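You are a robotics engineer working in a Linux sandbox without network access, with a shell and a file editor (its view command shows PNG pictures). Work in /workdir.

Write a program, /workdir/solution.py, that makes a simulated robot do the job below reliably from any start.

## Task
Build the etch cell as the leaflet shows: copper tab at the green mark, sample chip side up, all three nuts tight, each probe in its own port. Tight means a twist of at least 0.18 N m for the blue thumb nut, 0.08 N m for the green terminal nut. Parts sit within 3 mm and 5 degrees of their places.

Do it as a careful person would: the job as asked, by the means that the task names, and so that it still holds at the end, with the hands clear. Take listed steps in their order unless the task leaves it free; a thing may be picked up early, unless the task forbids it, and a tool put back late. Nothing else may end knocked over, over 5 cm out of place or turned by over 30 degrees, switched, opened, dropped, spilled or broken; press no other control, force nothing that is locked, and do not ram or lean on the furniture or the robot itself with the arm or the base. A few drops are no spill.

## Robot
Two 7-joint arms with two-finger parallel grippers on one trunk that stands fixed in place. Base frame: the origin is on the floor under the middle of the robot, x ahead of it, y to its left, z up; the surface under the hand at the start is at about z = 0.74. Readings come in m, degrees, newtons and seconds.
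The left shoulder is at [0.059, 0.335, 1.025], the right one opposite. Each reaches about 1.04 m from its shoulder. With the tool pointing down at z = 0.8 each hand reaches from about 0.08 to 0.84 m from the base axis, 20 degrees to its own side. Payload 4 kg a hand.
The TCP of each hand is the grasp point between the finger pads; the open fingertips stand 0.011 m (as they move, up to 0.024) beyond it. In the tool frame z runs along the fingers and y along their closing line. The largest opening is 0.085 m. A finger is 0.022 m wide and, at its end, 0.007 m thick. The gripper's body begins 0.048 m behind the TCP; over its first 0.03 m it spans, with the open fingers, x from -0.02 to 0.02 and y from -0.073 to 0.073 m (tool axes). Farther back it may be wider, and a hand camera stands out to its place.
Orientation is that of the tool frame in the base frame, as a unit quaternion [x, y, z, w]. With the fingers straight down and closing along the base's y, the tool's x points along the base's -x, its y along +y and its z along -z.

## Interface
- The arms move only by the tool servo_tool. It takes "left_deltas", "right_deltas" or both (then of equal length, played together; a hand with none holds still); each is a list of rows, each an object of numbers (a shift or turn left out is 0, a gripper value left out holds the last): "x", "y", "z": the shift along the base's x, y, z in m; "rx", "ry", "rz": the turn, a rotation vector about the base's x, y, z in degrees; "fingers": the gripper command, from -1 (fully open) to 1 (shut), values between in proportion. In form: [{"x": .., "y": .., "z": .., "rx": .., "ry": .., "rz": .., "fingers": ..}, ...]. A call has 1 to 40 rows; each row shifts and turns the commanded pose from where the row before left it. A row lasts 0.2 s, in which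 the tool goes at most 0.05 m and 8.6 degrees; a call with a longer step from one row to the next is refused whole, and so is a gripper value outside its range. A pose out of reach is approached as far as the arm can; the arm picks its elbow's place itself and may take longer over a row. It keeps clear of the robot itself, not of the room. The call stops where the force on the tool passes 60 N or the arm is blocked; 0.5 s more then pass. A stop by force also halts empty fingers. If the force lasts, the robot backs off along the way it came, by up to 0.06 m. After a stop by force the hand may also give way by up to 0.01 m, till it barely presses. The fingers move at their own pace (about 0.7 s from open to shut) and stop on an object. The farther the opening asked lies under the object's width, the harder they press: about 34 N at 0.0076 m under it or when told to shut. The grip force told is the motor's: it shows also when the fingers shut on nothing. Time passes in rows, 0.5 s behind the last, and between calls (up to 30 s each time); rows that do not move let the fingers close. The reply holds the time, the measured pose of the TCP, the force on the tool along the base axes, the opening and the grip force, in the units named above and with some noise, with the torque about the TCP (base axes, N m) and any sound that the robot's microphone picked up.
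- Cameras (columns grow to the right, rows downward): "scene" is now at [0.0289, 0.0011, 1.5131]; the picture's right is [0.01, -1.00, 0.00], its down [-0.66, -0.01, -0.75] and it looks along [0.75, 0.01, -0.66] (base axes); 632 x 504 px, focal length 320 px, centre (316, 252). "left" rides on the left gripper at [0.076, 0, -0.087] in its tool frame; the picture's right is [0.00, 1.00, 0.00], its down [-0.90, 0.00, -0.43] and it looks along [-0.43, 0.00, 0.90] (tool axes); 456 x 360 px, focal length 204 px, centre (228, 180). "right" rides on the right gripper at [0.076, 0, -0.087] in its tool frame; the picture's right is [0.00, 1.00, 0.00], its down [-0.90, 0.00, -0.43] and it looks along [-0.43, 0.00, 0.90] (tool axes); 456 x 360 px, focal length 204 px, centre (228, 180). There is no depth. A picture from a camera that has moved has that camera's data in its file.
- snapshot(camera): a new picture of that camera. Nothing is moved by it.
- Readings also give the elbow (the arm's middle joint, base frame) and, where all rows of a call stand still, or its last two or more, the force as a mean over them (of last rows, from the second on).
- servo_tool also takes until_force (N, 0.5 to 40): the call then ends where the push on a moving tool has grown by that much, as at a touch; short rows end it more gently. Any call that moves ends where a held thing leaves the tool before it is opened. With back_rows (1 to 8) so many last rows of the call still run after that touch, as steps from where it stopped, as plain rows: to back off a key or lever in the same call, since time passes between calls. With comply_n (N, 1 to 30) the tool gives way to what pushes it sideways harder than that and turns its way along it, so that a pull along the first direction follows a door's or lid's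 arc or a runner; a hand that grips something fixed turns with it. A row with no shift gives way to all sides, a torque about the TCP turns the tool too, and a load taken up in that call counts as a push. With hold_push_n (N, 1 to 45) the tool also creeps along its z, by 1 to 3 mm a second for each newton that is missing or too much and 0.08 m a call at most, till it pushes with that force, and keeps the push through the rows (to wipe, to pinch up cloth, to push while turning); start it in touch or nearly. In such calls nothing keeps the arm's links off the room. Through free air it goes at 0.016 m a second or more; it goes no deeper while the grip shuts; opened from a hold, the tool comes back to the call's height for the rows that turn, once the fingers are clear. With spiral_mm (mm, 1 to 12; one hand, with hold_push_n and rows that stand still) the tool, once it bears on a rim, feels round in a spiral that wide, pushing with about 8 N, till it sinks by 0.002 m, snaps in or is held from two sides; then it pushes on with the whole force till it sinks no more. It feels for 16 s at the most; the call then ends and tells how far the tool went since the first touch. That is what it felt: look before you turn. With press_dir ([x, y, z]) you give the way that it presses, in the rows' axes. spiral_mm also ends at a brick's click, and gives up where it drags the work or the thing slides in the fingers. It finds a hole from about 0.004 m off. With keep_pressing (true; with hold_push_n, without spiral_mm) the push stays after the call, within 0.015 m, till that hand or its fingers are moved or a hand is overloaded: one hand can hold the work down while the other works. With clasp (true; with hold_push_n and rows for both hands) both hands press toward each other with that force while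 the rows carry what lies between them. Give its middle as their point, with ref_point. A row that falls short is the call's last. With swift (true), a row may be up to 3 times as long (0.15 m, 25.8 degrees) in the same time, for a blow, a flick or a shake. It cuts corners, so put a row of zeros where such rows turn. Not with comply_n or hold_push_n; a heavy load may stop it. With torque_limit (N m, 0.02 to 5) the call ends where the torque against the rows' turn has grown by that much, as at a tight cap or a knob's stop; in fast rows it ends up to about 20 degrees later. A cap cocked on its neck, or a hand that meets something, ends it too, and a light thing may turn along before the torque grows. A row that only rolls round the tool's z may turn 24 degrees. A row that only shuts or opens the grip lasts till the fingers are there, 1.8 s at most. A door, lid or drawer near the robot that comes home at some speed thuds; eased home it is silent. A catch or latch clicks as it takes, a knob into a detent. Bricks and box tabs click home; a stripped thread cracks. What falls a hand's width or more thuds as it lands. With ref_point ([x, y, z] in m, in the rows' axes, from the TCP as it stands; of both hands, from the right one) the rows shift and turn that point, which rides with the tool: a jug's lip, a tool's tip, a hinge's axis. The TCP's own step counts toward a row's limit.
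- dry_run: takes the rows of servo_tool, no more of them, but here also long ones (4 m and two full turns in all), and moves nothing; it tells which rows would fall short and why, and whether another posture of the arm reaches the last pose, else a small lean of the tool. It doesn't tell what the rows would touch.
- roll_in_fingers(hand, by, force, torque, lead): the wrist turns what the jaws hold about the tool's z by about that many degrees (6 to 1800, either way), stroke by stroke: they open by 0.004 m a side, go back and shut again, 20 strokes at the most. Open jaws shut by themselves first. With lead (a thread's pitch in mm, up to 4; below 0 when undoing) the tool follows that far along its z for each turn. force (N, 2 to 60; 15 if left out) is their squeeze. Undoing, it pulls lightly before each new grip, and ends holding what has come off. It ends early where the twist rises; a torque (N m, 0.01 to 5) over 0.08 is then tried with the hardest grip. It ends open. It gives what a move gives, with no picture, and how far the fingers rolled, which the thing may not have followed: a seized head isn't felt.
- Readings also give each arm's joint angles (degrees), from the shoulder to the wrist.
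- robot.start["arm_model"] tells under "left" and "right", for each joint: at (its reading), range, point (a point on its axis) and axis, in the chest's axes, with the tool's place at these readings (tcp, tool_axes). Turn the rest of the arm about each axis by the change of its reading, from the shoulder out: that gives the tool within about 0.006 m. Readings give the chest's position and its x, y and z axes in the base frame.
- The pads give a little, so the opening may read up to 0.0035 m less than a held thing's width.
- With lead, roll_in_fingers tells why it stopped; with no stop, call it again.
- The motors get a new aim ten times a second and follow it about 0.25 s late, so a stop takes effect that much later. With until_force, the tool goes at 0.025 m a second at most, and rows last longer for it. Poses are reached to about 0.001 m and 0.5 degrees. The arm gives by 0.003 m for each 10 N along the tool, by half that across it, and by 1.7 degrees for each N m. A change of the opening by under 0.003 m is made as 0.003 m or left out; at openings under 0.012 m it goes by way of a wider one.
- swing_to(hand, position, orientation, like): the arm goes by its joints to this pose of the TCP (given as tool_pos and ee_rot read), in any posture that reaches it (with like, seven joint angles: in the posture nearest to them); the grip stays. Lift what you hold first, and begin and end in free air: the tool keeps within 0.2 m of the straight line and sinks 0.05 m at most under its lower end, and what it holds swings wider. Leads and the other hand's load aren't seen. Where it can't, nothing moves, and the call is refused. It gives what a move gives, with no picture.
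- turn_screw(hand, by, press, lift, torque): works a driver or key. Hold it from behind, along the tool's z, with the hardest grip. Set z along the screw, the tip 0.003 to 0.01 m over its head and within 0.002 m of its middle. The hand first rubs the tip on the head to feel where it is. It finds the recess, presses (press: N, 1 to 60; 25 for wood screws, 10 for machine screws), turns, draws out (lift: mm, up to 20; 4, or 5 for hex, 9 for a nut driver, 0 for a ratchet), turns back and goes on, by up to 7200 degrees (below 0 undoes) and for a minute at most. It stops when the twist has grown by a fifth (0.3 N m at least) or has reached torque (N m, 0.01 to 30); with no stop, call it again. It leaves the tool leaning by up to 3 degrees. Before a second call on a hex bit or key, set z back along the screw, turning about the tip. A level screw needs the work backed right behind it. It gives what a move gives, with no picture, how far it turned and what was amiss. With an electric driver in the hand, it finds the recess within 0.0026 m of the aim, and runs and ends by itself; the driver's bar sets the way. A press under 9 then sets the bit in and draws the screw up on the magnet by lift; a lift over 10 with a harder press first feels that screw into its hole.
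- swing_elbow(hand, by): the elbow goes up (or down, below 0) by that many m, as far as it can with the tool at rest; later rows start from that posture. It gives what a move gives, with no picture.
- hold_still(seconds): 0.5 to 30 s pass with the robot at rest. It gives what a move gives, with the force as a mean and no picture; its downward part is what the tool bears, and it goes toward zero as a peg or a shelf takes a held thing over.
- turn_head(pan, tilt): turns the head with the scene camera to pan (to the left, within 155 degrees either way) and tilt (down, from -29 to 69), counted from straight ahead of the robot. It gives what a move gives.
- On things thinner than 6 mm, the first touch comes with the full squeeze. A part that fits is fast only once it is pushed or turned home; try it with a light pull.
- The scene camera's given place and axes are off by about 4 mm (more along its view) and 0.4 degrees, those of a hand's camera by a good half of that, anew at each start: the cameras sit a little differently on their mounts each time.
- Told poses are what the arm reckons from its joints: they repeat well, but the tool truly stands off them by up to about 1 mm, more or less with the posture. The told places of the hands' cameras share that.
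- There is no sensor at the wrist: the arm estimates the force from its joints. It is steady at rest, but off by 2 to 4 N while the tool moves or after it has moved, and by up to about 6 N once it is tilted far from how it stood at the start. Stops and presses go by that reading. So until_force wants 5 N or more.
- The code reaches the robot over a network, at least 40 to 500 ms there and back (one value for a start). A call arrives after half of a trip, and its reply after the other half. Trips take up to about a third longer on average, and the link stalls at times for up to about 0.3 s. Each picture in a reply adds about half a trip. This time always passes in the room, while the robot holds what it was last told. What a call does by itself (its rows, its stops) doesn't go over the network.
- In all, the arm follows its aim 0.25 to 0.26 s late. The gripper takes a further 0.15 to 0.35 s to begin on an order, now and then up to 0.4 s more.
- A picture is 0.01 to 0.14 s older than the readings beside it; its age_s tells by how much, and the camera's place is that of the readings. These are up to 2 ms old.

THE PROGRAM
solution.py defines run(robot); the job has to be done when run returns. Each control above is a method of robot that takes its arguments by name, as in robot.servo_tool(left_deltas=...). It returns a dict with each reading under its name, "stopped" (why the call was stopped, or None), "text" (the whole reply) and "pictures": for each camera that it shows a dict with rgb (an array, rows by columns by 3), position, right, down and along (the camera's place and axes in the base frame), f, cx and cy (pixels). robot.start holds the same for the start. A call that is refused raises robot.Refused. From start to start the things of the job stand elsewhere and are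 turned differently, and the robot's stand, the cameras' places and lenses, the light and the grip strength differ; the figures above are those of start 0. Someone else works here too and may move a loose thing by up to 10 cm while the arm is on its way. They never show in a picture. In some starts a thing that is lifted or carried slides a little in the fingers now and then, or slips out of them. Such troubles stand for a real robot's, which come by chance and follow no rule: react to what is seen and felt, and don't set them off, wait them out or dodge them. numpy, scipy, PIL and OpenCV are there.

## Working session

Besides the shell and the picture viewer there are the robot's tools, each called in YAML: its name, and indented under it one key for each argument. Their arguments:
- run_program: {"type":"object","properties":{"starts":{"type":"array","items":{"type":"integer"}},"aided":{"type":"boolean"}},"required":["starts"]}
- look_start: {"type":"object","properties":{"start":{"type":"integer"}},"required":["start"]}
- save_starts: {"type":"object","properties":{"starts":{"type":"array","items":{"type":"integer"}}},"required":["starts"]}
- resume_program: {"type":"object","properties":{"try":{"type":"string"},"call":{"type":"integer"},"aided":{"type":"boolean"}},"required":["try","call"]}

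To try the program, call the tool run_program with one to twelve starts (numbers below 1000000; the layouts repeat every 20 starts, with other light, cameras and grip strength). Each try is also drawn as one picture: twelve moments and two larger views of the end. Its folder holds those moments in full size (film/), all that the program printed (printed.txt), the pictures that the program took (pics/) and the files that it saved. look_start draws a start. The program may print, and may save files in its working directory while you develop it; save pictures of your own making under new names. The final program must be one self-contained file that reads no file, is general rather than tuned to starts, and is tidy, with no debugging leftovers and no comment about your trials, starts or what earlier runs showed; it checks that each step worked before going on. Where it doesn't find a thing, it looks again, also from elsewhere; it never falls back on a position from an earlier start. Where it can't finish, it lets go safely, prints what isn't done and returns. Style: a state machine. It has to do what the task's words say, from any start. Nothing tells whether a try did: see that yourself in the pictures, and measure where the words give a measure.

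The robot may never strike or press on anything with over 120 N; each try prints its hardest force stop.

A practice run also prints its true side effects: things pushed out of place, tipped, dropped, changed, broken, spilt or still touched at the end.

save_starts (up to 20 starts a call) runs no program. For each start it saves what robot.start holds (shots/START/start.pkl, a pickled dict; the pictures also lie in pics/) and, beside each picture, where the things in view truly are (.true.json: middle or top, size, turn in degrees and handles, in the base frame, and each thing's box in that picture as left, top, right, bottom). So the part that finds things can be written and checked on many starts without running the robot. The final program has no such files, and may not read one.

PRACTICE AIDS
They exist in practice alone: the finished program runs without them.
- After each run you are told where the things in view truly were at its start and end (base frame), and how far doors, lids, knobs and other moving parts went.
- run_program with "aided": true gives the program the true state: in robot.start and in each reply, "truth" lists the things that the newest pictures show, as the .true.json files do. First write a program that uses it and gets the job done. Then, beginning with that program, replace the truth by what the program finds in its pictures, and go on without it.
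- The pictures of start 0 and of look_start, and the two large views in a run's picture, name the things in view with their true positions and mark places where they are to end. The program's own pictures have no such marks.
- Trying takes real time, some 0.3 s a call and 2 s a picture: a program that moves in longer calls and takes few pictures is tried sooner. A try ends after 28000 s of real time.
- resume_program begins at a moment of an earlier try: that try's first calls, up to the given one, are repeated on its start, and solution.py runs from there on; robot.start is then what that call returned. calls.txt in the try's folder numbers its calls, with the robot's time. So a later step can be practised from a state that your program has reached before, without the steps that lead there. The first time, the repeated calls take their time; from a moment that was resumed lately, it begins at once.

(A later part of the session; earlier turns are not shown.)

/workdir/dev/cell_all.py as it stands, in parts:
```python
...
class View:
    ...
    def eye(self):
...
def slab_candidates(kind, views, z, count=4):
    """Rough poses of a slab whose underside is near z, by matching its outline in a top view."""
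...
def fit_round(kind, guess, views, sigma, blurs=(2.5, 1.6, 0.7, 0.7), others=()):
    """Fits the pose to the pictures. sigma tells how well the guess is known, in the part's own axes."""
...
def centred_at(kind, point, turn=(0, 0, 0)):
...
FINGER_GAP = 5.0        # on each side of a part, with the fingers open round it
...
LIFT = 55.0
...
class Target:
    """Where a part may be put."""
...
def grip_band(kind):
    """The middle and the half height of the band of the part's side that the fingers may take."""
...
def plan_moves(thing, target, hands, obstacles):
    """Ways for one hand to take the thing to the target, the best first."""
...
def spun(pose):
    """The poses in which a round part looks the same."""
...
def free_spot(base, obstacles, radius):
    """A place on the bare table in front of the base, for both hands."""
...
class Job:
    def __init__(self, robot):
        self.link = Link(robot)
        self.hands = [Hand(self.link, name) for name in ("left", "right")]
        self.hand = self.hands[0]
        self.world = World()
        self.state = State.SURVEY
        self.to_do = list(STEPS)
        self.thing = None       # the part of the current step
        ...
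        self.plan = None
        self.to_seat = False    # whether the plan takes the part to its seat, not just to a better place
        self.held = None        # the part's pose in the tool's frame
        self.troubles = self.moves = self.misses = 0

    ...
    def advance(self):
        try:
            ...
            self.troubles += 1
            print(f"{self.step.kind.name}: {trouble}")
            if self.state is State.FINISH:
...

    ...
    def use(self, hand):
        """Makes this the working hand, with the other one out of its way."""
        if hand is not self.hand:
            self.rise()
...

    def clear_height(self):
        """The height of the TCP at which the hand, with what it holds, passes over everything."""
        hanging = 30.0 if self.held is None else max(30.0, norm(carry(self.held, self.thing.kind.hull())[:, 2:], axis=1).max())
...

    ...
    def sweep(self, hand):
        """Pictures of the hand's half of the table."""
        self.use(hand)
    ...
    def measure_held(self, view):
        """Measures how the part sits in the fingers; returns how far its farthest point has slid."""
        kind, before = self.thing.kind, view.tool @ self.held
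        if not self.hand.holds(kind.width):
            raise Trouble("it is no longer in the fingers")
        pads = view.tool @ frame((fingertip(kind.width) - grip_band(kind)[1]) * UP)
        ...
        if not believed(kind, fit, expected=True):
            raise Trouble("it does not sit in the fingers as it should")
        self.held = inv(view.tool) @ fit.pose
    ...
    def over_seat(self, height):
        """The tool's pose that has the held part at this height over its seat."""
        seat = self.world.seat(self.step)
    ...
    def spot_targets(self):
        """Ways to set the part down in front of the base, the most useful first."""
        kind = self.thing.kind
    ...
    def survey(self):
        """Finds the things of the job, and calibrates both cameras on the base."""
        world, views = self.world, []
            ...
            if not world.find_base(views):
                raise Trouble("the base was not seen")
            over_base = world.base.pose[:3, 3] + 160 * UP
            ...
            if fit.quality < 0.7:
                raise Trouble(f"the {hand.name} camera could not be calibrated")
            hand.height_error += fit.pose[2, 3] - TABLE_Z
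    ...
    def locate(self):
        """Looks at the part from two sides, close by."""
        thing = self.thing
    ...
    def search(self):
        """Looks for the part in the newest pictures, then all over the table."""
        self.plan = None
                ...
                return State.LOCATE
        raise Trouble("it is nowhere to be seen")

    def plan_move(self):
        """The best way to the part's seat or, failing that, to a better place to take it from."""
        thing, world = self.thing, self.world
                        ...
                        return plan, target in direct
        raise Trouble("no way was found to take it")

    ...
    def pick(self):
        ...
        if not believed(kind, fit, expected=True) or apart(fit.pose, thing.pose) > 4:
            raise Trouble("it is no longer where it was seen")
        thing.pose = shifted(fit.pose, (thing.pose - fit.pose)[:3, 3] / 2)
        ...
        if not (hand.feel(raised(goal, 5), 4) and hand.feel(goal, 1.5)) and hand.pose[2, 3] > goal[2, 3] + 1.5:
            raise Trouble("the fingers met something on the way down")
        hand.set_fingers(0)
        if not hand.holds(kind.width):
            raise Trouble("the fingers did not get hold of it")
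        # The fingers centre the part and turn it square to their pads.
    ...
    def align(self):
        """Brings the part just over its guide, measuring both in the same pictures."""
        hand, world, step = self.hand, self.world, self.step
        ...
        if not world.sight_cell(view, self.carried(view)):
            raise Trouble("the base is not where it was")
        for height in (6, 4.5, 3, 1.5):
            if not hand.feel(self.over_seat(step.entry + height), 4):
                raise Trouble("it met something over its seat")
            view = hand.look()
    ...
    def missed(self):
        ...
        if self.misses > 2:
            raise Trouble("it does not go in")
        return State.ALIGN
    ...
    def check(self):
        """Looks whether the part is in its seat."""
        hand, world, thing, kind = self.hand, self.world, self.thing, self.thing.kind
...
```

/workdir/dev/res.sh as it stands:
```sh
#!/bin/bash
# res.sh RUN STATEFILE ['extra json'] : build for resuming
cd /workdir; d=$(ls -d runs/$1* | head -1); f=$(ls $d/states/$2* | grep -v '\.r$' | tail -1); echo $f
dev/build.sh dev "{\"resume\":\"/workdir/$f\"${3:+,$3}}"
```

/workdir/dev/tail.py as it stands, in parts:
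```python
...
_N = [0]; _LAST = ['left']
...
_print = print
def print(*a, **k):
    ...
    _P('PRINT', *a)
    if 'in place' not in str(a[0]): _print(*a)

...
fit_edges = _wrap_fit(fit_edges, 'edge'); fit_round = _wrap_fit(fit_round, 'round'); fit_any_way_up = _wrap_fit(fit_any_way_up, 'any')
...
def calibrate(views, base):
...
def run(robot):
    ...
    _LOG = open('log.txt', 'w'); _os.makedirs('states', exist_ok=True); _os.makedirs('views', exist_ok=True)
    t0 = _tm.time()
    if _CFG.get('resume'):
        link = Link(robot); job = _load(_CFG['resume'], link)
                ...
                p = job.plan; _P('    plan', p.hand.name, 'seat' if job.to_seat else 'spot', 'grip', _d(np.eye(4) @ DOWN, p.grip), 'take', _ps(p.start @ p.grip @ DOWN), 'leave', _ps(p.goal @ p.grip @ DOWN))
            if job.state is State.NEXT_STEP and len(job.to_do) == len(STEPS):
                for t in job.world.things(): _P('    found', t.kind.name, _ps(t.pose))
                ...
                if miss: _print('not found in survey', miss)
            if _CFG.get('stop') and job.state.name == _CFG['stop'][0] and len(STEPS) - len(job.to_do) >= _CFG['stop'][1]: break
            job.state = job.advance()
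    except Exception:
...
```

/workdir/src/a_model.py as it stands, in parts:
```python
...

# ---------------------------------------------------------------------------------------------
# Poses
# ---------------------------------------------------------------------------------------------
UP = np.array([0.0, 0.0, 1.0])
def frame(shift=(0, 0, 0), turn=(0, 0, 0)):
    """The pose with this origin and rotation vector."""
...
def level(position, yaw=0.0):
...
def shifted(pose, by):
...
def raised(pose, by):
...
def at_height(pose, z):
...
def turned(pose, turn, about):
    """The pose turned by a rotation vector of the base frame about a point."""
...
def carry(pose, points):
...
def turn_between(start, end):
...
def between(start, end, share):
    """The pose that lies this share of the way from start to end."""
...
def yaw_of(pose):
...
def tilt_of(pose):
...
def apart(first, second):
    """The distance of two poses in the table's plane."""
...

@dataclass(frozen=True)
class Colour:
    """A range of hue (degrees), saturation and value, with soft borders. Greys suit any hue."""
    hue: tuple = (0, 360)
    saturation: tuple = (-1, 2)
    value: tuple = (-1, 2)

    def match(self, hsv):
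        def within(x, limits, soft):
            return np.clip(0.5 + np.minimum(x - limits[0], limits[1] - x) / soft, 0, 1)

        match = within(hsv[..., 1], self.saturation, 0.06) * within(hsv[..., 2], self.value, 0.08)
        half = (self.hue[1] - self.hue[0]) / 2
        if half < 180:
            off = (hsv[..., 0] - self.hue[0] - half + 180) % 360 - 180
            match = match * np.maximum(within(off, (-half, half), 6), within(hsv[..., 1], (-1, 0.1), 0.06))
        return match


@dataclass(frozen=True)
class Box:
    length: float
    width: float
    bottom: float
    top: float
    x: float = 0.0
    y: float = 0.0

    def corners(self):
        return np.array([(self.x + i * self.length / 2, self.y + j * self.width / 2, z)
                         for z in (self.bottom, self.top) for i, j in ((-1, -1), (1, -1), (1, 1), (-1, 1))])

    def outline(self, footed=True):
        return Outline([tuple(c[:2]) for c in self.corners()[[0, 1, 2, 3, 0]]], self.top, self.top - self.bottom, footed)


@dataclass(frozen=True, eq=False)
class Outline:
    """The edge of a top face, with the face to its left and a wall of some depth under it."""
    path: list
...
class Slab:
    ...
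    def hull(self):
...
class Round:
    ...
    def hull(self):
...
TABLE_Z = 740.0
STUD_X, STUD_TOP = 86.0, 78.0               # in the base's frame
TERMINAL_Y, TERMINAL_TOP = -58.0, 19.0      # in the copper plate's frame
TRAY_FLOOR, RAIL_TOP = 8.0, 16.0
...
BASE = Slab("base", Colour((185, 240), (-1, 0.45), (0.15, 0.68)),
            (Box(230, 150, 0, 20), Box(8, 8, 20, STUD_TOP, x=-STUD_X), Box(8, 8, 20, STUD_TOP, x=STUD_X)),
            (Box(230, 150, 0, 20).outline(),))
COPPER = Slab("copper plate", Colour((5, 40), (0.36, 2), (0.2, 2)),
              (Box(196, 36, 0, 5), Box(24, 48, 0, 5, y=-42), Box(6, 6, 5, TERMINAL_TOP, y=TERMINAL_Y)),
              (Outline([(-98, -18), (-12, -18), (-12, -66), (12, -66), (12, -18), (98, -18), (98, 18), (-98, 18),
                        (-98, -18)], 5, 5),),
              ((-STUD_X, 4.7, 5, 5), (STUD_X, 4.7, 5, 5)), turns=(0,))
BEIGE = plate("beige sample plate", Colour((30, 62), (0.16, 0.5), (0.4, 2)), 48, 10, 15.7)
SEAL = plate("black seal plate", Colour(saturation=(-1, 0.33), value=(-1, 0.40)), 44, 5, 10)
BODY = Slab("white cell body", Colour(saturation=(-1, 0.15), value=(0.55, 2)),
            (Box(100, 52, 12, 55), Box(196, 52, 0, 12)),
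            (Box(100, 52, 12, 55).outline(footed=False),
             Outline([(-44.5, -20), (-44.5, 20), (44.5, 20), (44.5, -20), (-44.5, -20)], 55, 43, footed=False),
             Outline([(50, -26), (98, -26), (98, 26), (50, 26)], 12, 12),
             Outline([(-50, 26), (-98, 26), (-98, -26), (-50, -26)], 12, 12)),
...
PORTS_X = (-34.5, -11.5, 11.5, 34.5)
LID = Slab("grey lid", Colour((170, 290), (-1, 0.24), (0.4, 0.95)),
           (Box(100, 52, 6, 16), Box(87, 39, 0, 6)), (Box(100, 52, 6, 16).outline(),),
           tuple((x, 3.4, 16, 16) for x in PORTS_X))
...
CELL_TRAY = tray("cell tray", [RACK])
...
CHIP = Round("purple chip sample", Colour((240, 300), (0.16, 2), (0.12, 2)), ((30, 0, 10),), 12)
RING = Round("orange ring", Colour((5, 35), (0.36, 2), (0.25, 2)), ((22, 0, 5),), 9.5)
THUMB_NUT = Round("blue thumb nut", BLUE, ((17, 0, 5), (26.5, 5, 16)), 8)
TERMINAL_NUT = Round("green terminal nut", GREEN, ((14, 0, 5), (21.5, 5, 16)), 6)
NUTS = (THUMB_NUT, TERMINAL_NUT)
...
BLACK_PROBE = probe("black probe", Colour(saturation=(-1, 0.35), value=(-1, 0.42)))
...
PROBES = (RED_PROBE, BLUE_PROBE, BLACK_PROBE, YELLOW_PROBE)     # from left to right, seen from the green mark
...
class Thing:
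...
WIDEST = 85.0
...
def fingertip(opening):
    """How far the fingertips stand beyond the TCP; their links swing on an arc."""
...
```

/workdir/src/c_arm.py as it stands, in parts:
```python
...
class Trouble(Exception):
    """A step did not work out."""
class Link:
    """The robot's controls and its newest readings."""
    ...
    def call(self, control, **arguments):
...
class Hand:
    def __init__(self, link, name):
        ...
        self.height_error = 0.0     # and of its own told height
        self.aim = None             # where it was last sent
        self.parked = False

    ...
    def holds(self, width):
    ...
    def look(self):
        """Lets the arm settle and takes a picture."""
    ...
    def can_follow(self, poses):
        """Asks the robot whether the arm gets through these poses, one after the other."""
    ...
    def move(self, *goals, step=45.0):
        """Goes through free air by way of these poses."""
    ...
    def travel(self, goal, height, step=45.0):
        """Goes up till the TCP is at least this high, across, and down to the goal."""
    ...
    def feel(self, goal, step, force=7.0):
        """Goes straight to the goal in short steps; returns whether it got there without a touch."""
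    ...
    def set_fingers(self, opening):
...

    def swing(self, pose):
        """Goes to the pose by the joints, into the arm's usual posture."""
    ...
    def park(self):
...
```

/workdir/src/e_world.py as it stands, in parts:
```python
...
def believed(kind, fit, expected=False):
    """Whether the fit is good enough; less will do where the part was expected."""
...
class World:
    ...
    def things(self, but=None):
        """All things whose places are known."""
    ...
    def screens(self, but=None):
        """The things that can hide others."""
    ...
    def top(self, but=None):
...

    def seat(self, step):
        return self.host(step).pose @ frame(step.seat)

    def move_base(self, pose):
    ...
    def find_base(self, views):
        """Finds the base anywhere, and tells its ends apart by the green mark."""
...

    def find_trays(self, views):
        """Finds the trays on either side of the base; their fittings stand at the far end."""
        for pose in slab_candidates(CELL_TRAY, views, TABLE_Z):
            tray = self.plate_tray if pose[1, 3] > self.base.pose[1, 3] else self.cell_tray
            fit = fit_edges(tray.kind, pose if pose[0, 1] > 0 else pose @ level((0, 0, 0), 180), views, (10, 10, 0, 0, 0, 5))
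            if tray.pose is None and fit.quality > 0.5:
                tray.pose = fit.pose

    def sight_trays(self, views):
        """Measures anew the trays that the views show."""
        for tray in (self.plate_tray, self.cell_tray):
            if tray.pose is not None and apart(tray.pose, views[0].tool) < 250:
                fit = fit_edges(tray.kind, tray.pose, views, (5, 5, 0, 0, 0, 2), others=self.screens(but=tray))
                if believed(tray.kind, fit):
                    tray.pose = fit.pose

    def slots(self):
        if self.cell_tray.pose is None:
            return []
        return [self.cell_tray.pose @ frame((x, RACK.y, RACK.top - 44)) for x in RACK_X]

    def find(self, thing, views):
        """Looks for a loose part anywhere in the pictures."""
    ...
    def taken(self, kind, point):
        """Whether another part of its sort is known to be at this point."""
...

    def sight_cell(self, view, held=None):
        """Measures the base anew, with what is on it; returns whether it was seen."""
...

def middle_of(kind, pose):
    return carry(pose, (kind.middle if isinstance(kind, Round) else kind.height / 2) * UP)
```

```bash
cd /workdir
python3 - <<'E'
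p='src/a_model.py'; s=open(p).read()
old=s[s.index("@dataclass(frozen=True, eq=False)\nclass Step:"):s.index("# ---------------------------------------------------------------------------------------------\n# The hand")]
new='''@dataclass(frozen=True)
class Thread:
    pitch: float
    length: float               # how far the nut has to be screwed down
    twist: float                # N m to tighten it to, with a margin over what counts as tight


@dataclass(frozen=True, eq=False)
class Step:
    """One line of the leaflet: a kind of part and its seat in the frame of the part that guides it."""
    kind: object
    host: Slab
    seat: tuple
    entry: float                # how high over its seat the part first meets its guide
    play: float                 # how well it has to be lined up with it
    thread: Thread = None
    drop: float = 0.0           # how high over its seat the fingers have to let go
    lowest_tips: float = 1.1    # how far they have to stay over its underside


def on_studs(kind, x, z, play=1.1, thread=None):
    return Step(kind, BASE, (x, 0, z), STUD_TOP - z, play, thread)


STEPS = (
    on_studs(COPPER, 0, 21),
    on_studs(BEIGE, 0, 26),
    Step(CHIP, BEIGE, (0, 0, 0), 10, 0.5, drop=7, lowest_tips=3.8),
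    on_studs(SEAL, 0, 36),
    on_studs(BODY, 0, 41),
    *(on_studs(RING, x, 53) for x in (-STUD_X, STUD_X)),
    *(on_studs(THUMB_NUT, x, 58, 0.7, Thread(1.25, 7.5, 0.3)) for x in (-STUD_X, STUD_X)),
    Step(TERMINAL_NUT, COPPER, (0, TERMINAL_Y, 5), TERMINAL_TOP - 5, 0.7, Thread(1.0, 6, 0.16)),
    Step(LID, BODY, (0, 0, 49), 6, 0.6, lowest_tips=7.5),
    *(Step(kind, LID, (x, 0, -28), 44, 0.5) for kind, x in zip(PROBES[::-1], PORTS_X[::-1])),
)


'''
s=s.replace(old,new); open(p,'w').write(s)

p='src/c_arm.py'; s=open(p).read()
s=s.replace('''        self.aim = None             # where it was last sent
''','''        self.calibrated = False
        self.aim = None             # where it was last sent
''')
s=s.replace('''    def swing(self, pose):''','''    def screw(self, by, thread):
        """Turns a nut down by so many degrees at most; returns how far it went, and whether it became tight."""
        self.aim = None
        reply = self.link.call("roll_in_fingers", hand=self.name, by=by, lead=thread.pitch, torque=thread.twist)
        tight = "torque asked for" in (reply["stopped"] or "")
        if reply["stopped"] and not tight:
            raise Trouble(f"the screwing was stopped: {reply['stopped']}")
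        return reply["fingers rolled"], tight

    def swing(self, pose):''')
open(p,'w').write(s)
E
cat > src/f_job.py <<'E'


# ---------------------------------------------------------------------------------------------
# The job
# ---------------------------------------------------------------------------------------------

class State(Enum):
    SURVEY = auto()
    NEXT_STEP = auto()
    LOCATE = auto()
    SEARCH = auto()
    CHOOSE = auto()
    PICK = auto()
    SET_DOWN = auto()
    ALIGN = auto()
    INSERT = auto()
    TIGHTEN = auto()
    CHECK = auto()
    INSPECT = auto()
    RECOVER = auto()
    FINISH = auto()
    DONE = auto()


SURVEY_PLACES = ((540, 40), (640, 190), (540, 330), (640, 450))     # for the left hand; mirrored for the right
SURVEY_ROLLS = (90, 170, 240, 40)       # each new sweep looks from another side
MOST_TROUBLES = 10                      # in one step


class Job:
    def __init__(self, robot):
        self.link = Link(robot)
        self.hands = [Hand(self.link, name) for name in ("left", "right")]
        self.hand = self.hands[0]
        self.world = World()
        self.state = State.SURVEY
        self.done = {}          # the part that each finished step has put in place
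        self.step = STEPS[0]
        self.thing = None       # the part of the current step
        self.views = []         # the current hand's newest pictures of it
        self.plan = None
        self.to_seat = False    # whether the plan takes the part to its seat, not just to a better place
        self.held = None        # the part's pose in the tool's frame
        self.outdated = True    # whether the whole table has to be looked at anew
        self.troubles = self.detours = self.misses = self.sweeps = 0

    def run(self):
        while self.state is not State.DONE:
            self.state = self.advance()

    def advance(self):
        try:
            return getattr(self, self.state.name.lower())()
        except Trouble as trouble:
            self.troubles += 1
            print(f"{self.step.kind.name}: {trouble}")
            return State.RECOVER if self.troubles < MOST_TROUBLES else State.FINISH

    # Helpers for moving and looking

    def use(self, hand):
        """Makes this the working hand, with the other one out of its way."""
        if hand is not self.hand:
            self.rise()
            self.views = []
        self.hand = hand
        for other in self.hands:
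            if other is not hand:
                other.park()

    def clear_height(self):
        """The height of the TCP at which the hand, with what it holds, passes over everything."""
        if self.held is None:
            return self.world.top() + 45
        return self.world.top(but=self.thing) + 15 + max(30, carry(self.held, self.thing.kind.hull())[:, 2].max())

    def rise(self):
        if self.hand.pose[2, 3] < self.clear_height() - 3:
            self.hand.move(at_height(self.hand.pose, self.clear_height()))

    def look_from(self, pose):
        self.hand.travel(pose, self.clear_height(), step=45.0 if self.held is None else 28.0)
        return self.hand.look()

    def look_at(self, point, distance):
        """Two pictures of the point from different sides."""
        over = at_height(level(point), max(point[2] + distance, self.clear_height()))[:3, 3]
        poses = [self.hand.upright(over, roll + 25 * ((self.troubles + 1) % 3 - 1)) @ frame((10, 0, 0)) for roll in (165, 85)]
        self.hand.set_fingers(WIDEST)
        self.views = [self.look_from(pose) for pose in poses]

    def sweep(self, hand):
        """Pictures of the hand's half of the table."""
        self.use(hand)
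        hand.set_fingers(WIDEST)
        roll = SURVEY_ROLLS[self.sweeps % len(SURVEY_ROLLS)]
        return [self.look_from(hand.upright(np.array((x, hand.side * y, 950.0)), roll)) for x, y in SURVEY_PLACES]

    def calibrate_hand(self):
        hand, base = self.hand, self.world.base.pose
        fit = calibrate([self.look_from(hand.upright(base[:3, 3] + 160 * UP, roll)) for roll in (30, 100, 170, 240)], base)
        if fit.quality < 0.7:
            hand.mount[:] = 0
            raise Trouble(f"the {hand.name} camera could not be calibrated")
        hand.height_error, hand.calibrated = fit.pose[2, 3] - TABLE_Z, True
        self.world.move_base(at_height(fit.pose, TABLE_Z))

    def sight_cell(self, view):
        if not self.world.sight_cell(view, self.carried(view)):
            self.outdated = True
            raise Trouble("the base is not where it was")

    # Helpers for the held part

    def carried(self, view):
        """What the hand held in this view."""
        return [] if self.held is None else [Thing(self.thing.kind, view.tool @ self.held)]

    def measure_held(self, view):
        """Measures how the part sits in the fingers; returns how far its farthest point has slid."""
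        kind, before = self.thing.kind, view.tool @ self.held
        if not self.hand.holds(kind.width):
            raise Trouble("it is no longer in the fingers")
        pads = view.tool @ frame((fingertip(kind.width) - grip_band(kind)[1]) * UP)
        fit = fit_edges(kind, before, [view], (4, 0.4, 3, 0.5, 4, 0.4) if isinstance(kind, Slab) else
                        (3, 0.2, 0, 0, 3 * (kind in PROBES), 0), axes=pads)
        if isinstance(kind, Round) and norm((fit.pose - before)[:3, 3]) > 1.5:
            # One picture hardly tells a round part's depth, so that is only left free once it has slid.
            fit = fit_edges(kind, before, [view], (3, 0.2, 2, 0, 4, 0), axes=pads)
        if not believed(kind, fit, expected=True):
            raise Trouble("it does not sit in the fingers as it should")
        self.held = inv(view.tool) @ fit.pose
        return norm(carry(fit.pose, kind.hull()) - carry(before, kind.hull()), axis=1).max()

    def release(self):
        if self.held is not None:
            self.thing.pose, self.held = self.hand.pose @ self.held, None
        self.hand.set_fingers(self.thing.kind.width + 2 * FINGER_GAP)
        self.hand.feel(raised(self.hand.pose, 12), 4)

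    def over_seat(self, height):
        """The tool's pose that has the held part at this height over its seat."""
        goal = self.world.seat(self.step, like=self.plan.goal)
        if self.step.thread:
            tool = goal @ self.plan.grip
            return shifted(tool, goal[:3, 3] + height * UP - (tool @ self.held)[:3, 3])
        return raised(goal, height) @ inv(self.held)

    def height_over_seat(self):
        return (self.hand.pose @ self.held - self.world.seat(self.step))[2, 3]

    def missed(self):
        """Backs off the guide. A flat round part may have tipped unseen, so it is put back and taken anew."""
        self.misses += 1
        self.hand.feel(at_height(self.hand.pose, self.over_seat(self.step.entry + 10)[2, 3]), 3, force=25)
        if self.misses > 2 or self.thing.kind in (CHIP, RING, *NUTS):
            raise Trouble("it does not go in")
        return State.ALIGN

    def seated(self, step, thing, views):
        """Whether the pictures show the part in this step's seat; if so, the step is done."""
        if not self.world.sight_seated(step, thing, views):
            return False
        self.done[step] = thing
        return True

    # Helpers for planning

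    def seat_target(self):
        step = self.step
        seat = raised(self.world.seat(step, like=self.thing.pose), step.drop)
        return Target(spun(seat) if isinstance(step.kind, Round) else [seat], step.entry - step.drop, step.lowest_tips,
                      along_axis=step.thread is not None)

    def spot_targets(self):
        """Ways to set the part down in front of the base, the most useful first."""
        kind = self.thing.kind
        spot = free_spot(self.world.base.pose, self.world.things(but=self.thing), 110 if isinstance(kind, Slab) else 60)
        upright = level((*spot, TABLE_Z), yaw_of(self.world.base.pose))
        if isinstance(kind, Slab):
            return [Target([upright @ level((0, 0, 0), turn + side * off) for turn in kind.turns for side in (-1, 1)])
                    for off in (0, 45, 90)]
        lying = centred_at(kind, np.array((*spot, TABLE_Z + kind.width / 2)), (0, 90, 0))
        return [Target(spun(upright))] * (kind not in PROBES) + [Target([
            turned(lying, way * UP, middle_of(kind, lying)) @ level((0, 0, 0), over)
            for way in (60, 90, 120, 240, 270, 300) for over in (0, 180)])]

    def plan_move(self):
        """The best way to the part's seat or, failing that, to a better place to take it from."""
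        thing, world = self.thing, self.world
        direct = [self.seat_target()] if tilt_of(thing.pose) < 8 or thing.kind in (*PROBES, COPPER) else []
        for target in direct + self.spot_targets():
            for hand in sorted(self.hands, key=lambda hand: hand is not self.hand):
                for plan in islice(plan_moves(thing, target, [hand], world.things(but=thing)), 12):
                    take, leave = plan.start @ plan.grip, plan.goal @ plan.grip
                    if hand.can_follow([take, raised(take, LIFT), raised(leave, target.entry + 15), leave]):
                        return plan, target in direct
        raise Trouble("no way was found to take it")

    def count_detour(self):
        self.plan = None
        self.detours += 1
        if self.detours > 8:
            raise Trouble("it does not get any nearer to its seat")

    # States

    def survey(self):
        """Finds the things of the job, and calibrates both cameras on the base."""
        world, views = self.world, []
        if self.thing is None:
            for hand in self.hands:
                hand.park()
        for hand in self.hands:
            views += self.sweep(hand)
            found = world.find_base(views)
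            if found and not hand.calibrated:
                self.calibrate_hand()
        self.sweeps += 1
        if not found:
            raise Trouble("the base was not seen")
        for hand in self.hands:
            if not hand.calibrated:
                self.use(hand)
                self.calibrate_hand()
        world.find_all(views)
        self.outdated = False
        return State.NEXT_STEP

    def next_step(self):
        step = next((step for step in STEPS if step not in self.done), None)
        if step is None:
            return State.INSPECT
        if step is not self.step:
            self.step, self.troubles, self.detours = step, 0, 0
        seat = self.world.seat(step)
        loose = [thing for thing in self.world.parts if thing.kind is step.kind and not thing.seated]
        self.thing = min(loose, key=lambda thing: np.inf if thing.pose is None else apart(thing.pose, seat))
        self.plan = None
        return State.LOCATE

    def locate(self):
        """Looks at the part from two sides, close by."""
        thing, world = self.thing, self.world
        if thing.pose is None:
            return State.SEARCH
        point, seat = middle_of(thing.kind, thing.pose), world.seat(self.step)
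        self.use(self.plan.hand if self.plan else min(self.hands, key=lambda hand: (
            max(norm((point - hand.shoulder)[:2]), 690), norm(seat[:3, 3] - hand.shoulder))))
        self.look_at(point, 125 if isinstance(thing.kind, Slab) else 100)
        if apart(thing.pose, seat) < 8:
            self.sight_cell(self.views[-1])
            if not self.step.thread and self.seated(self.step, thing, self.views):
                return State.NEXT_STEP
        fit = world.fit(thing, thing.pose, self.views)
        if not believed(thing.kind, fit):
            return State.SEARCH
        thing.pose = fit.pose
        if self.step.thread and apart(thing.pose, world.seat(self.step)) < 3 and tilt_of(thing.pose) < 8:
            return State.TIGHTEN
        return State.CHOOSE

    def search(self):
        """Looks for the part in the newest pictures, then all over the table."""
        print(f"{self.step.kind.name}: looking for it")
        self.count_detour()
        if self.views and self.world.find(self.thing, self.views):
            return State.LOCATE
        views = []
        self.sweeps += 1
        for hand in sorted(self.hands, key=lambda hand: hand is not self.hand):
            views += self.sweep(hand)
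            if self.world.find(self.thing, views):
                return State.LOCATE
        raise Trouble("it is nowhere to be seen")

    def choose(self):
        self.plan, self.to_seat = self.plan_move()
        self.thing.pose = self.plan.start
        return State.PICK if self.plan.hand is self.hand else State.LOCATE

    def pick(self):
        hand, thing, kind, grip = self.hand, self.thing, self.thing.kind, self.plan.grip
        hand.set_fingers(kind.width + 2 * FINGER_GAP)
        view = self.look_from(raised(thing.pose @ grip, 32))
        if isinstance(kind, Slab):
            fit = fit_edges(kind, thing.pose, [view], (3, 3, 0, 0, 0, 2))
        else:
            fit = fit_round(kind, thing.pose, [view], (3, 3, 0, 0, 0, 0), others=self.world.screens(but=thing))
        if not believed(kind, fit, expected=True) or apart(fit.pose, thing.pose) > 4:
            raise Trouble("it is no longer where it was seen")
        thing.pose = self.plan.start = between(fit.pose, thing.pose, 0.5)
        goal = thing.pose @ grip
        if not (hand.feel(raised(goal, 5), 4) and hand.feel(goal, 1.5)) and hand.pose[2, 3] > goal[2, 3] + 1.5:
            raise Trouble("the fingers met something on the way down")
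        hand.set_fingers(0)
        if not hand.holds(kind.width):
            raise Trouble("the fingers did not get hold of it")
        # The fingers centre the part and turn it square to their pads.
        off = inv(goal) @ hand.pose
        self.held = inv(grip @ frame((off[0, 3], 0, off[2, 3]), (0, turn_between(np.eye(4), off)[1], 0)))
        hand.move(raised(hand.pose, LIFT), step=14)
        self.measure_held(hand.look())
        self.misses = 0
        return State.ALIGN if self.to_seat else State.SET_DOWN

    def set_down(self):
        self.measure_held(self.look_from(raised(self.plan.goal, 25) @ inv(self.held)))
        if not self.lower(self.plan.goal):
            raise Trouble("something is in the way where it was to be set down")
        self.release()
        self.count_detour()
        return State.LOCATE

    def lower(self, place):
        """Lowers the held part to a place; returns whether it all but got there."""
        goal = place @ inv(self.held)
        if self.hand.feel(raised(goal, 5), 3):
            self.hand.feel(goal, 1)
        return self.hand.pose[2, 3] < goal[2, 3] + 6

    def align(self):
        """Brings the part just over its guide, measuring both in the same pictures."""
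        hand, step = self.hand, self.step
        goal = self.over_seat(step.entry + 8)
        view = self.look_from(at_height(goal, max(goal[2, 3], self.clear_height())))
        self.measure_held(view)
        self.sight_cell(view)
        self.world.sight_host(step, view, self.carried(view))
        for height in (6, 4.5, 3, 2):
            if not hand.feel(self.over_seat(step.entry + height), 4):
                raise Trouble("it met something over its seat")
            view = hand.look()
            self.measure_held(view)
            self.world.sight_cell(view, self.carried(view))
            self.world.sight_host(step, view, self.carried(view))
            points = carry(self.held, step.kind.hull())
            errors = carry(view.tool, points) - carry(self.over_seat(step.entry + height), points)
            if norm(errors[:, :2], axis=1).max() < step.play:
                break
        return State.INSERT

    def insert(self):
        """Feeds the part onto its guide, looks whether it has caught on it, and lowers it to its seat."""
        hand, step = self.hand, self.step
        end = step.thread.length if step.thread else step.drop
        first = max(step.entry - 7, end)
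        hand.feel(self.over_seat(first), 1.2)
        slid = self.measure_held(hand.look())
        if self.height_over_seat() > first + 2 or slid > (2.5 if isinstance(step.kind, Slab) else 1.0):
            return self.missed()
        if first < end + 4 or hand.feel(self.over_seat(end + 3), 3, force=9):
            hand.feel(self.over_seat(end - 2 * bool(step.thread)), 1)
        if self.height_over_seat() > end + 2:
            return self.missed()
        if step.thread:
            return State.TIGHTEN
        self.release()
        return State.CHECK

    def tighten(self):
        """Screws the nut down till the twist is reached, and again till it turns no further."""
        hand, thing, thread = self.hand, self.thing, self.step.thread
        if self.held is None:
            self.reach_round_nut()
        thing.pose, self.held = hand.pose @ self.held, None
        start, turned_by = hand.pose, 0.0
        while turned_by < 360 * (thread.length / thread.pitch + 2.5):
            rolled, tight = hand.screw(720, thread)
            turned_by += max(rolled, 60)
            if tight and rolled < 15:
                self.release()
                return State.CHECK
            hand.move(at_height(start, hand.pose[2, 3]))
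        raise Trouble("it does not get tight")

    def reach_round_nut(self):
        """Brings the open fingers round a nut that is already on its stud."""
        thing = self.thing
        thing.pose = at_height(self.world.seat(self.step), thing.pose[2, 3])
        plans = plan_moves(thing, self.seat_target(), self.hands, self.world.things(but=thing))
        self.plan = next(plans, None)
        if self.plan is None:
            raise Trouble("no way was found to take it")
        self.use(self.plan.hand)
        self.hand.set_fingers(thing.kind.width + 2 * FINGER_GAP)
        goal = at_height(self.plan.goal, thing.pose[2, 3]) @ self.plan.grip
        self.sight_cell(self.look_from(at_height(goal, self.clear_height())))
        if not self.hand.feel(at_height(self.world.seat(self.step, like=self.plan.goal), thing.pose[2, 3]) @ self.plan.grip, 3):
            raise Trouble("the fingers met something on the way down")
        self.held = inv(self.plan.grip)

    def check(self):
        """Looks whether the part is in its seat."""
        self.hand.move(at_height(self.hand.pose, self.clear_height()))
        self.hand.set_fingers(WIDEST)
        self.views = [self.hand.look()]
        self.world.sight_cell(self.views[0])
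        if not self.seated(self.step, self.thing, self.views):
            raise Trouble("it is not seen in its seat")
        return State.NEXT_STEP

    def inspect(self):
        """Looks over the finished cell; a lid or a probe that is no longer in its seat is put there again."""
        self.look_at(self.world.seat(STEPS[-1])[:3, 3] + 50 * UP, 100)
        self.sight_cell(self.views[-1])
        for step, thing in list(self.done.items()):
            if step.kind in (LID, *PROBES) and not self.seated(step, thing, self.views):
                thing.seated = False
                del self.done[step]
                raise Trouble(f"the {step.kind.name} is no longer in its seat")
        return State.FINISH

    def empty_hand(self):
        """Puts back what the hand holds where it was taken from, and gets the hand clear."""
        hand = self.hand
        if self.held is not None and hand.holds(self.thing.kind.width):
            goal = self.plan.start @ inv(self.held)
            hand.travel(at_height(goal, max(goal[2, 3] + LIFT, self.clear_height())), self.clear_height(), step=28.0)
            self.lower(self.plan.start)
        elif self.held is not None:
            self.thing.pose, self.held = at_height(hand.pose @ self.held, TABLE_Z + TRAY_FLOOR), None
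        if self.thing is not None and hand.pose[2, 3] < self.clear_height() - 3 or self.held is not None:
            self.release()
        self.rise()

    def recover(self):
        """Starts the step afresh; after repeated trouble, with a new look at the whole table."""
        self.empty_hand()
        return State.SURVEY if self.outdated or self.troubles % 3 == 0 else State.NEXT_STEP

    def finish(self):
        """Leaves the hands empty and clear, and tells what isn't done."""
        for action in (self.empty_hand, *(hand.park for hand in self.hands)):
            try:
                action()
            except Trouble as trouble:
                print(f"While getting clear: {trouble}")
        missing = [step.kind.name for step in STEPS if step not in self.done]
        print(f"Not done: {', '.join(missing)}." if missing else "The etch cell is built.")
        return State.DONE


def run(robot):
    Job(robot).run()
E
python3 - <<'E'
p='/workdir/src/e_world.py'; s=open(p).read()
s=s.replace('''    def seat(self, step):
        return self.host(step).pose @ frame(step.seat)
''','''    def seat(self, step, like=None):
        """Where the step's part belongs; of the ways round that it may lie, the one nearest to a given pose."""
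        seat = self.host(step).pose @ frame(step.seat)
        if like is None:
            return seat
        if isinstance(step.kind, Round):
            return level(seat[:3, 3], yaw_of(like))
        return max((seat @ level((0, 0, 0), turn) for turn in step.kind.turns), key=lambda pose: pose[:3, 0] @ like[:3, 0])
''')
old=s[s.index("    def find_trays(self"):s.index("    def slots(self):")]
new='''    def find_trays(self, views):
        """Finds the trays on either side of the base; their fittings stand at the far end."""
        for pose in reversed(slab_candidates(CELL_TRAY, views, TABLE_Z)):
            tray = self.plate_tray if pose[1, 3] > self.base.pose[1, 3] else self.cell_tray
            fit = fit_edges(tray.kind, pose if pose[0, 1] > 0 else pose @ level((0, 0, 0), 180), views, (10, 10, 0, 0, 0, 5))
            if fit.quality > 0.5:
                tray.pose = fit.pose

    def find_all(self, views):
        """Finds the trays and the loose parts. A probe that wasn't seen is first sought in a free slot of the rack."""
        self.find_trays(views)
        loose = [thing for thing in self.parts if not thing.seated]
        for thing in loose:
            thing.pose = None
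        for thing in sorted(loose, key=lambda thing: (isinstance(thing.kind, Round), thing.kind is BLACK_PROBE)):
            self.find(thing, views)
        for thing in loose:
            if thing.kind in PROBES and thing.pose is None:
                thing.pose = next((slot for slot in self.slots() if not self.taken(thing.kind, middle_of(thing.kind, slot))), None)

'''
s=s.replace(old,new)
old=s[s.index("    def sight_cell(self"):s.index("def middle_of(")]
new='''    def sight_cell(self, view, carried=()):
        """Measures the base anew, with what is on it; returns whether it was seen."""
        fit = fit_edges(BASE, at_height(self.base.pose, TABLE_Z), [view], (3, 3, 0.3, 0, 0, 1),
                        others=[*self.screens(but=self.base), *carried])
        if believed(BASE, fit):
            self.move_base(fit.pose)
        return believed(BASE, fit)

    def sight_host(self, step, view, carried):
        """Measures where the part that guides this step lies within its play."""
        host = self.host(step)
        if host is not self.base:
            fit = fit_edges(host.kind, host.pose, [view], (0.4, 0.4, 0, 0, 0, 0.3), (3, 2, 2),
                            [*self.screens(but=host), *carried])
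            if believed(host.kind, fit):
                host.pose = fit.pose

    def sight_seated(self, step, thing, views):
        """Whether the part is seen in the step's seat."""
        kind, seat, others = thing.kind, self.seat(step, like=thing.pose), self.screens(but=thing)
        if isinstance(kind, Slab):
            fit = fit_edges(kind, seat, views, (1, 1, 3, 1, 2, 1), others=[t for t in others if t.kind in PROBES])
        else:
            fit = fit_round(kind, seat, views, (0.5, 0.5, 3, 2, 2, 0), others=others)
        if not believed(kind, fit, expected=True) or norm((fit.pose - seat)[:3, 3]) > 2.5 or tilt_of(fit.pose) > 4:
            return False
        thing.pose, thing.seated = at_height(level(fit.pose[:3, 3], yaw_of(fit.pose)), seat[2, 3]), True
        return True


'''
s=s.replace(old,new); open(p,'w').write(s)
p='/workdir/dev/tail.py'; s=open(p).read()
s=s.replace("len(job.to_do) == len(STEPS)","_prev is State.SURVEY").replace("len(STEPS) - len(job.to_do)","len(job.done)")
s=s.replace("            job.state = job.advance()","            _prev = job.state; job.state = job.advance()").replace("    t0 = _tm.time()\n    if _CFG","    t0 = _tm.time(); _prev = None\n    if _CFG")
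s=s.replace("    if 'in place' not in str(a[0]): _print(*a)","    _print('#%d' % _N[0], *a)")
open(p,'w').write(s)
E
cat > dev/p1.py <<'E'
job.done={STEPS[i]:t for i,t in enumerate(job.world.parts[:7])}
job.step=STEPS[7]; job.outdated=False; job.detours=0; job.sweeps=1
for h in job.hands: h.calibrated=True
E
dev/res.sh 013 368_INSERT '"patch":"/workdir/dev/p1.py"'
```

```text
runs/013_start2/states/368_INSERT
```

```bash
cd /workdir; ls; ls runs | tail -8; wc -l src/*.py; tail -60 solution.py; cat dev/p1.py
```

```text
dev
pics
runs
shots
solution.py
src
start0
009_start2
010_start2
011_start2
012_start2
013_start2
014_start2
015_start2
016_start2
  376 src/a_model.py
  508 src/b_vision.py
  174 src/c_arm.py
  165 src/d_plan.py
  175 src/e_world.py
  445 src/f_job.py
 1843 total
_cal = calibrate
def calibrate(views, base):
    f = _cal(views, base); _P('    calibrate', np.round(views[0].mount, 2), _ps(f.pose), 'q%.2f' % f.quality); return f

_KINDS = {k.name: k for k in [BASE, PLATE_TRAY, CELL_TRAY, LEAFLET] + [s.kind for s in STEPS]}
class _Pickler(_pk.Pickler):
    def persistent_id(self, o):
        if isinstance(o, (Slab, Round)): return ('kind', o.name)
        if isinstance(o, Step): return ('step', STEPS.index(o))
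        if isinstance(o, State): return ('state', o.name)
        if isinstance(o, Link): return ('link',)
        if isinstance(o, type) and o in (Job, Hand, World, Thing, Plan, Target): return ('cls', o.__name__)
        if isinstance(o, View): return ('view', o.n, o.mount)
def _save(job, name):
    with open(name, 'wb') as f: _Pickler(f).dump(job)
def _view(folder, n, mount):
    p, tcp, name, opening = _pk.load(open('%s/views/%03d.pkl' % (folder, n), 'rb'))
    p['rgb'] = cv2.imread('%s/views/%03d.png' % (folder, n))[..., ::-1]
    v = View(p, tcp, mount, opening); v.n = n
    return v
def _load(name, link):
    class U(_pk.Unpickler):
        def persistent_load(self, i):
            if i[0] == 'view':
                try: return _view(_os.path.dirname(_os.path.dirname(name)), i[1], i[2])
                except Exception: return None
            return {'kind': lambda: _KINDS[i[1]], 'step': lambda: STEPS[i[1]], 'state': lambda: State[i[1]], 'link': lambda: link, 'cls': lambda: globals()[i[1]]}[i[0]]()
    job = U(open(name, 'rb')).load()
    job.views = [v for v in job.views if v is not None]
    return job

def run(robot):
    global _LOG
    _LOG = open('log.txt', 'w'); _os.makedirs('states', exist_ok=True); _os.makedirs('views', exist_ok=True)
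    t0 = _tm.time(); _prev = None
    if _CFG.get('resume'):
        link = Link(robot); job = _load(_CFG['resume'], link)
        link.readings = {**_pk.load(open(_CFG['resume'] + '.r', 'rb')), **link.readings}
        _N[0] = int(_os.path.basename(_CFG['resume']).split('_')[0])
    else:
        job = Job(robot)
    if _CFG.get('patch'): globals()['job'] = job; exec(open(_CFG['patch']).read(), globals())
    try:
        while job.state is not State.DONE:
            name = 'states/%03d_%s' % (_N[0], job.state.name)
            _save(job, name); _pk.dump({k: v for k, v in job.link.readings.items() if k not in ('pictures', 'truth')}, open(name + '.r', 'wb'))
            _pk.dump(dict(meta=_META, fits=_FITS, mounts={h.name: h.mount for h in job.hands}), open('meta.pkl', 'wb'))
            _P('== %s %s call %d real %.0f' % (job.state.name, job.step.kind.name, _N[0], _tm.time() - t0))
            if job.state is State.PICK:
                p = job.plan; _P('    plan', p.hand.name, 'seat' if job.to_seat else 'spot', 'grip', _d(np.eye(4) @ DOWN, p.grip), 'take', _ps(p.start @ p.grip @ DOWN), 'leave', _ps(p.goal @ p.grip @ DOWN))
            if job.state is State.NEXT_STEP and _prev is State.SURVEY:
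                for t in job.world.things(): _P('    found', t.kind.name, _ps(t.pose))
                miss = [t.kind.name for t in job.world.parts if t.pose is None]
                if miss: _print('not found in survey', miss)
            if _CFG.get('stop') and job.state.name == _CFG['stop'][0] and len(job.done) >= _CFG['stop'][1]: break
            _prev = job.state; job.state = job.advance()
    except Exception:
        _P(_tb.format_exc()); _print(_tb.format_exc()[-700:])
    _pk.dump(dict(meta=_META, fits=_FITS, mounts={h.name: h.mount for h in job.hands}), open('meta.pkl', 'wb'))
    _print('steps done', len(job.done), 'calls', _N[0], 'real %.0f' % (_tm.time() - t0))
job.done={STEPS[i]:t for i,t in enumerate(job.world.parts[:7])}
job.step=STEPS[7]; job.outdated=False; job.detours=0; job.sweeps=1
for h in job.hands: h.calibrated=True
```

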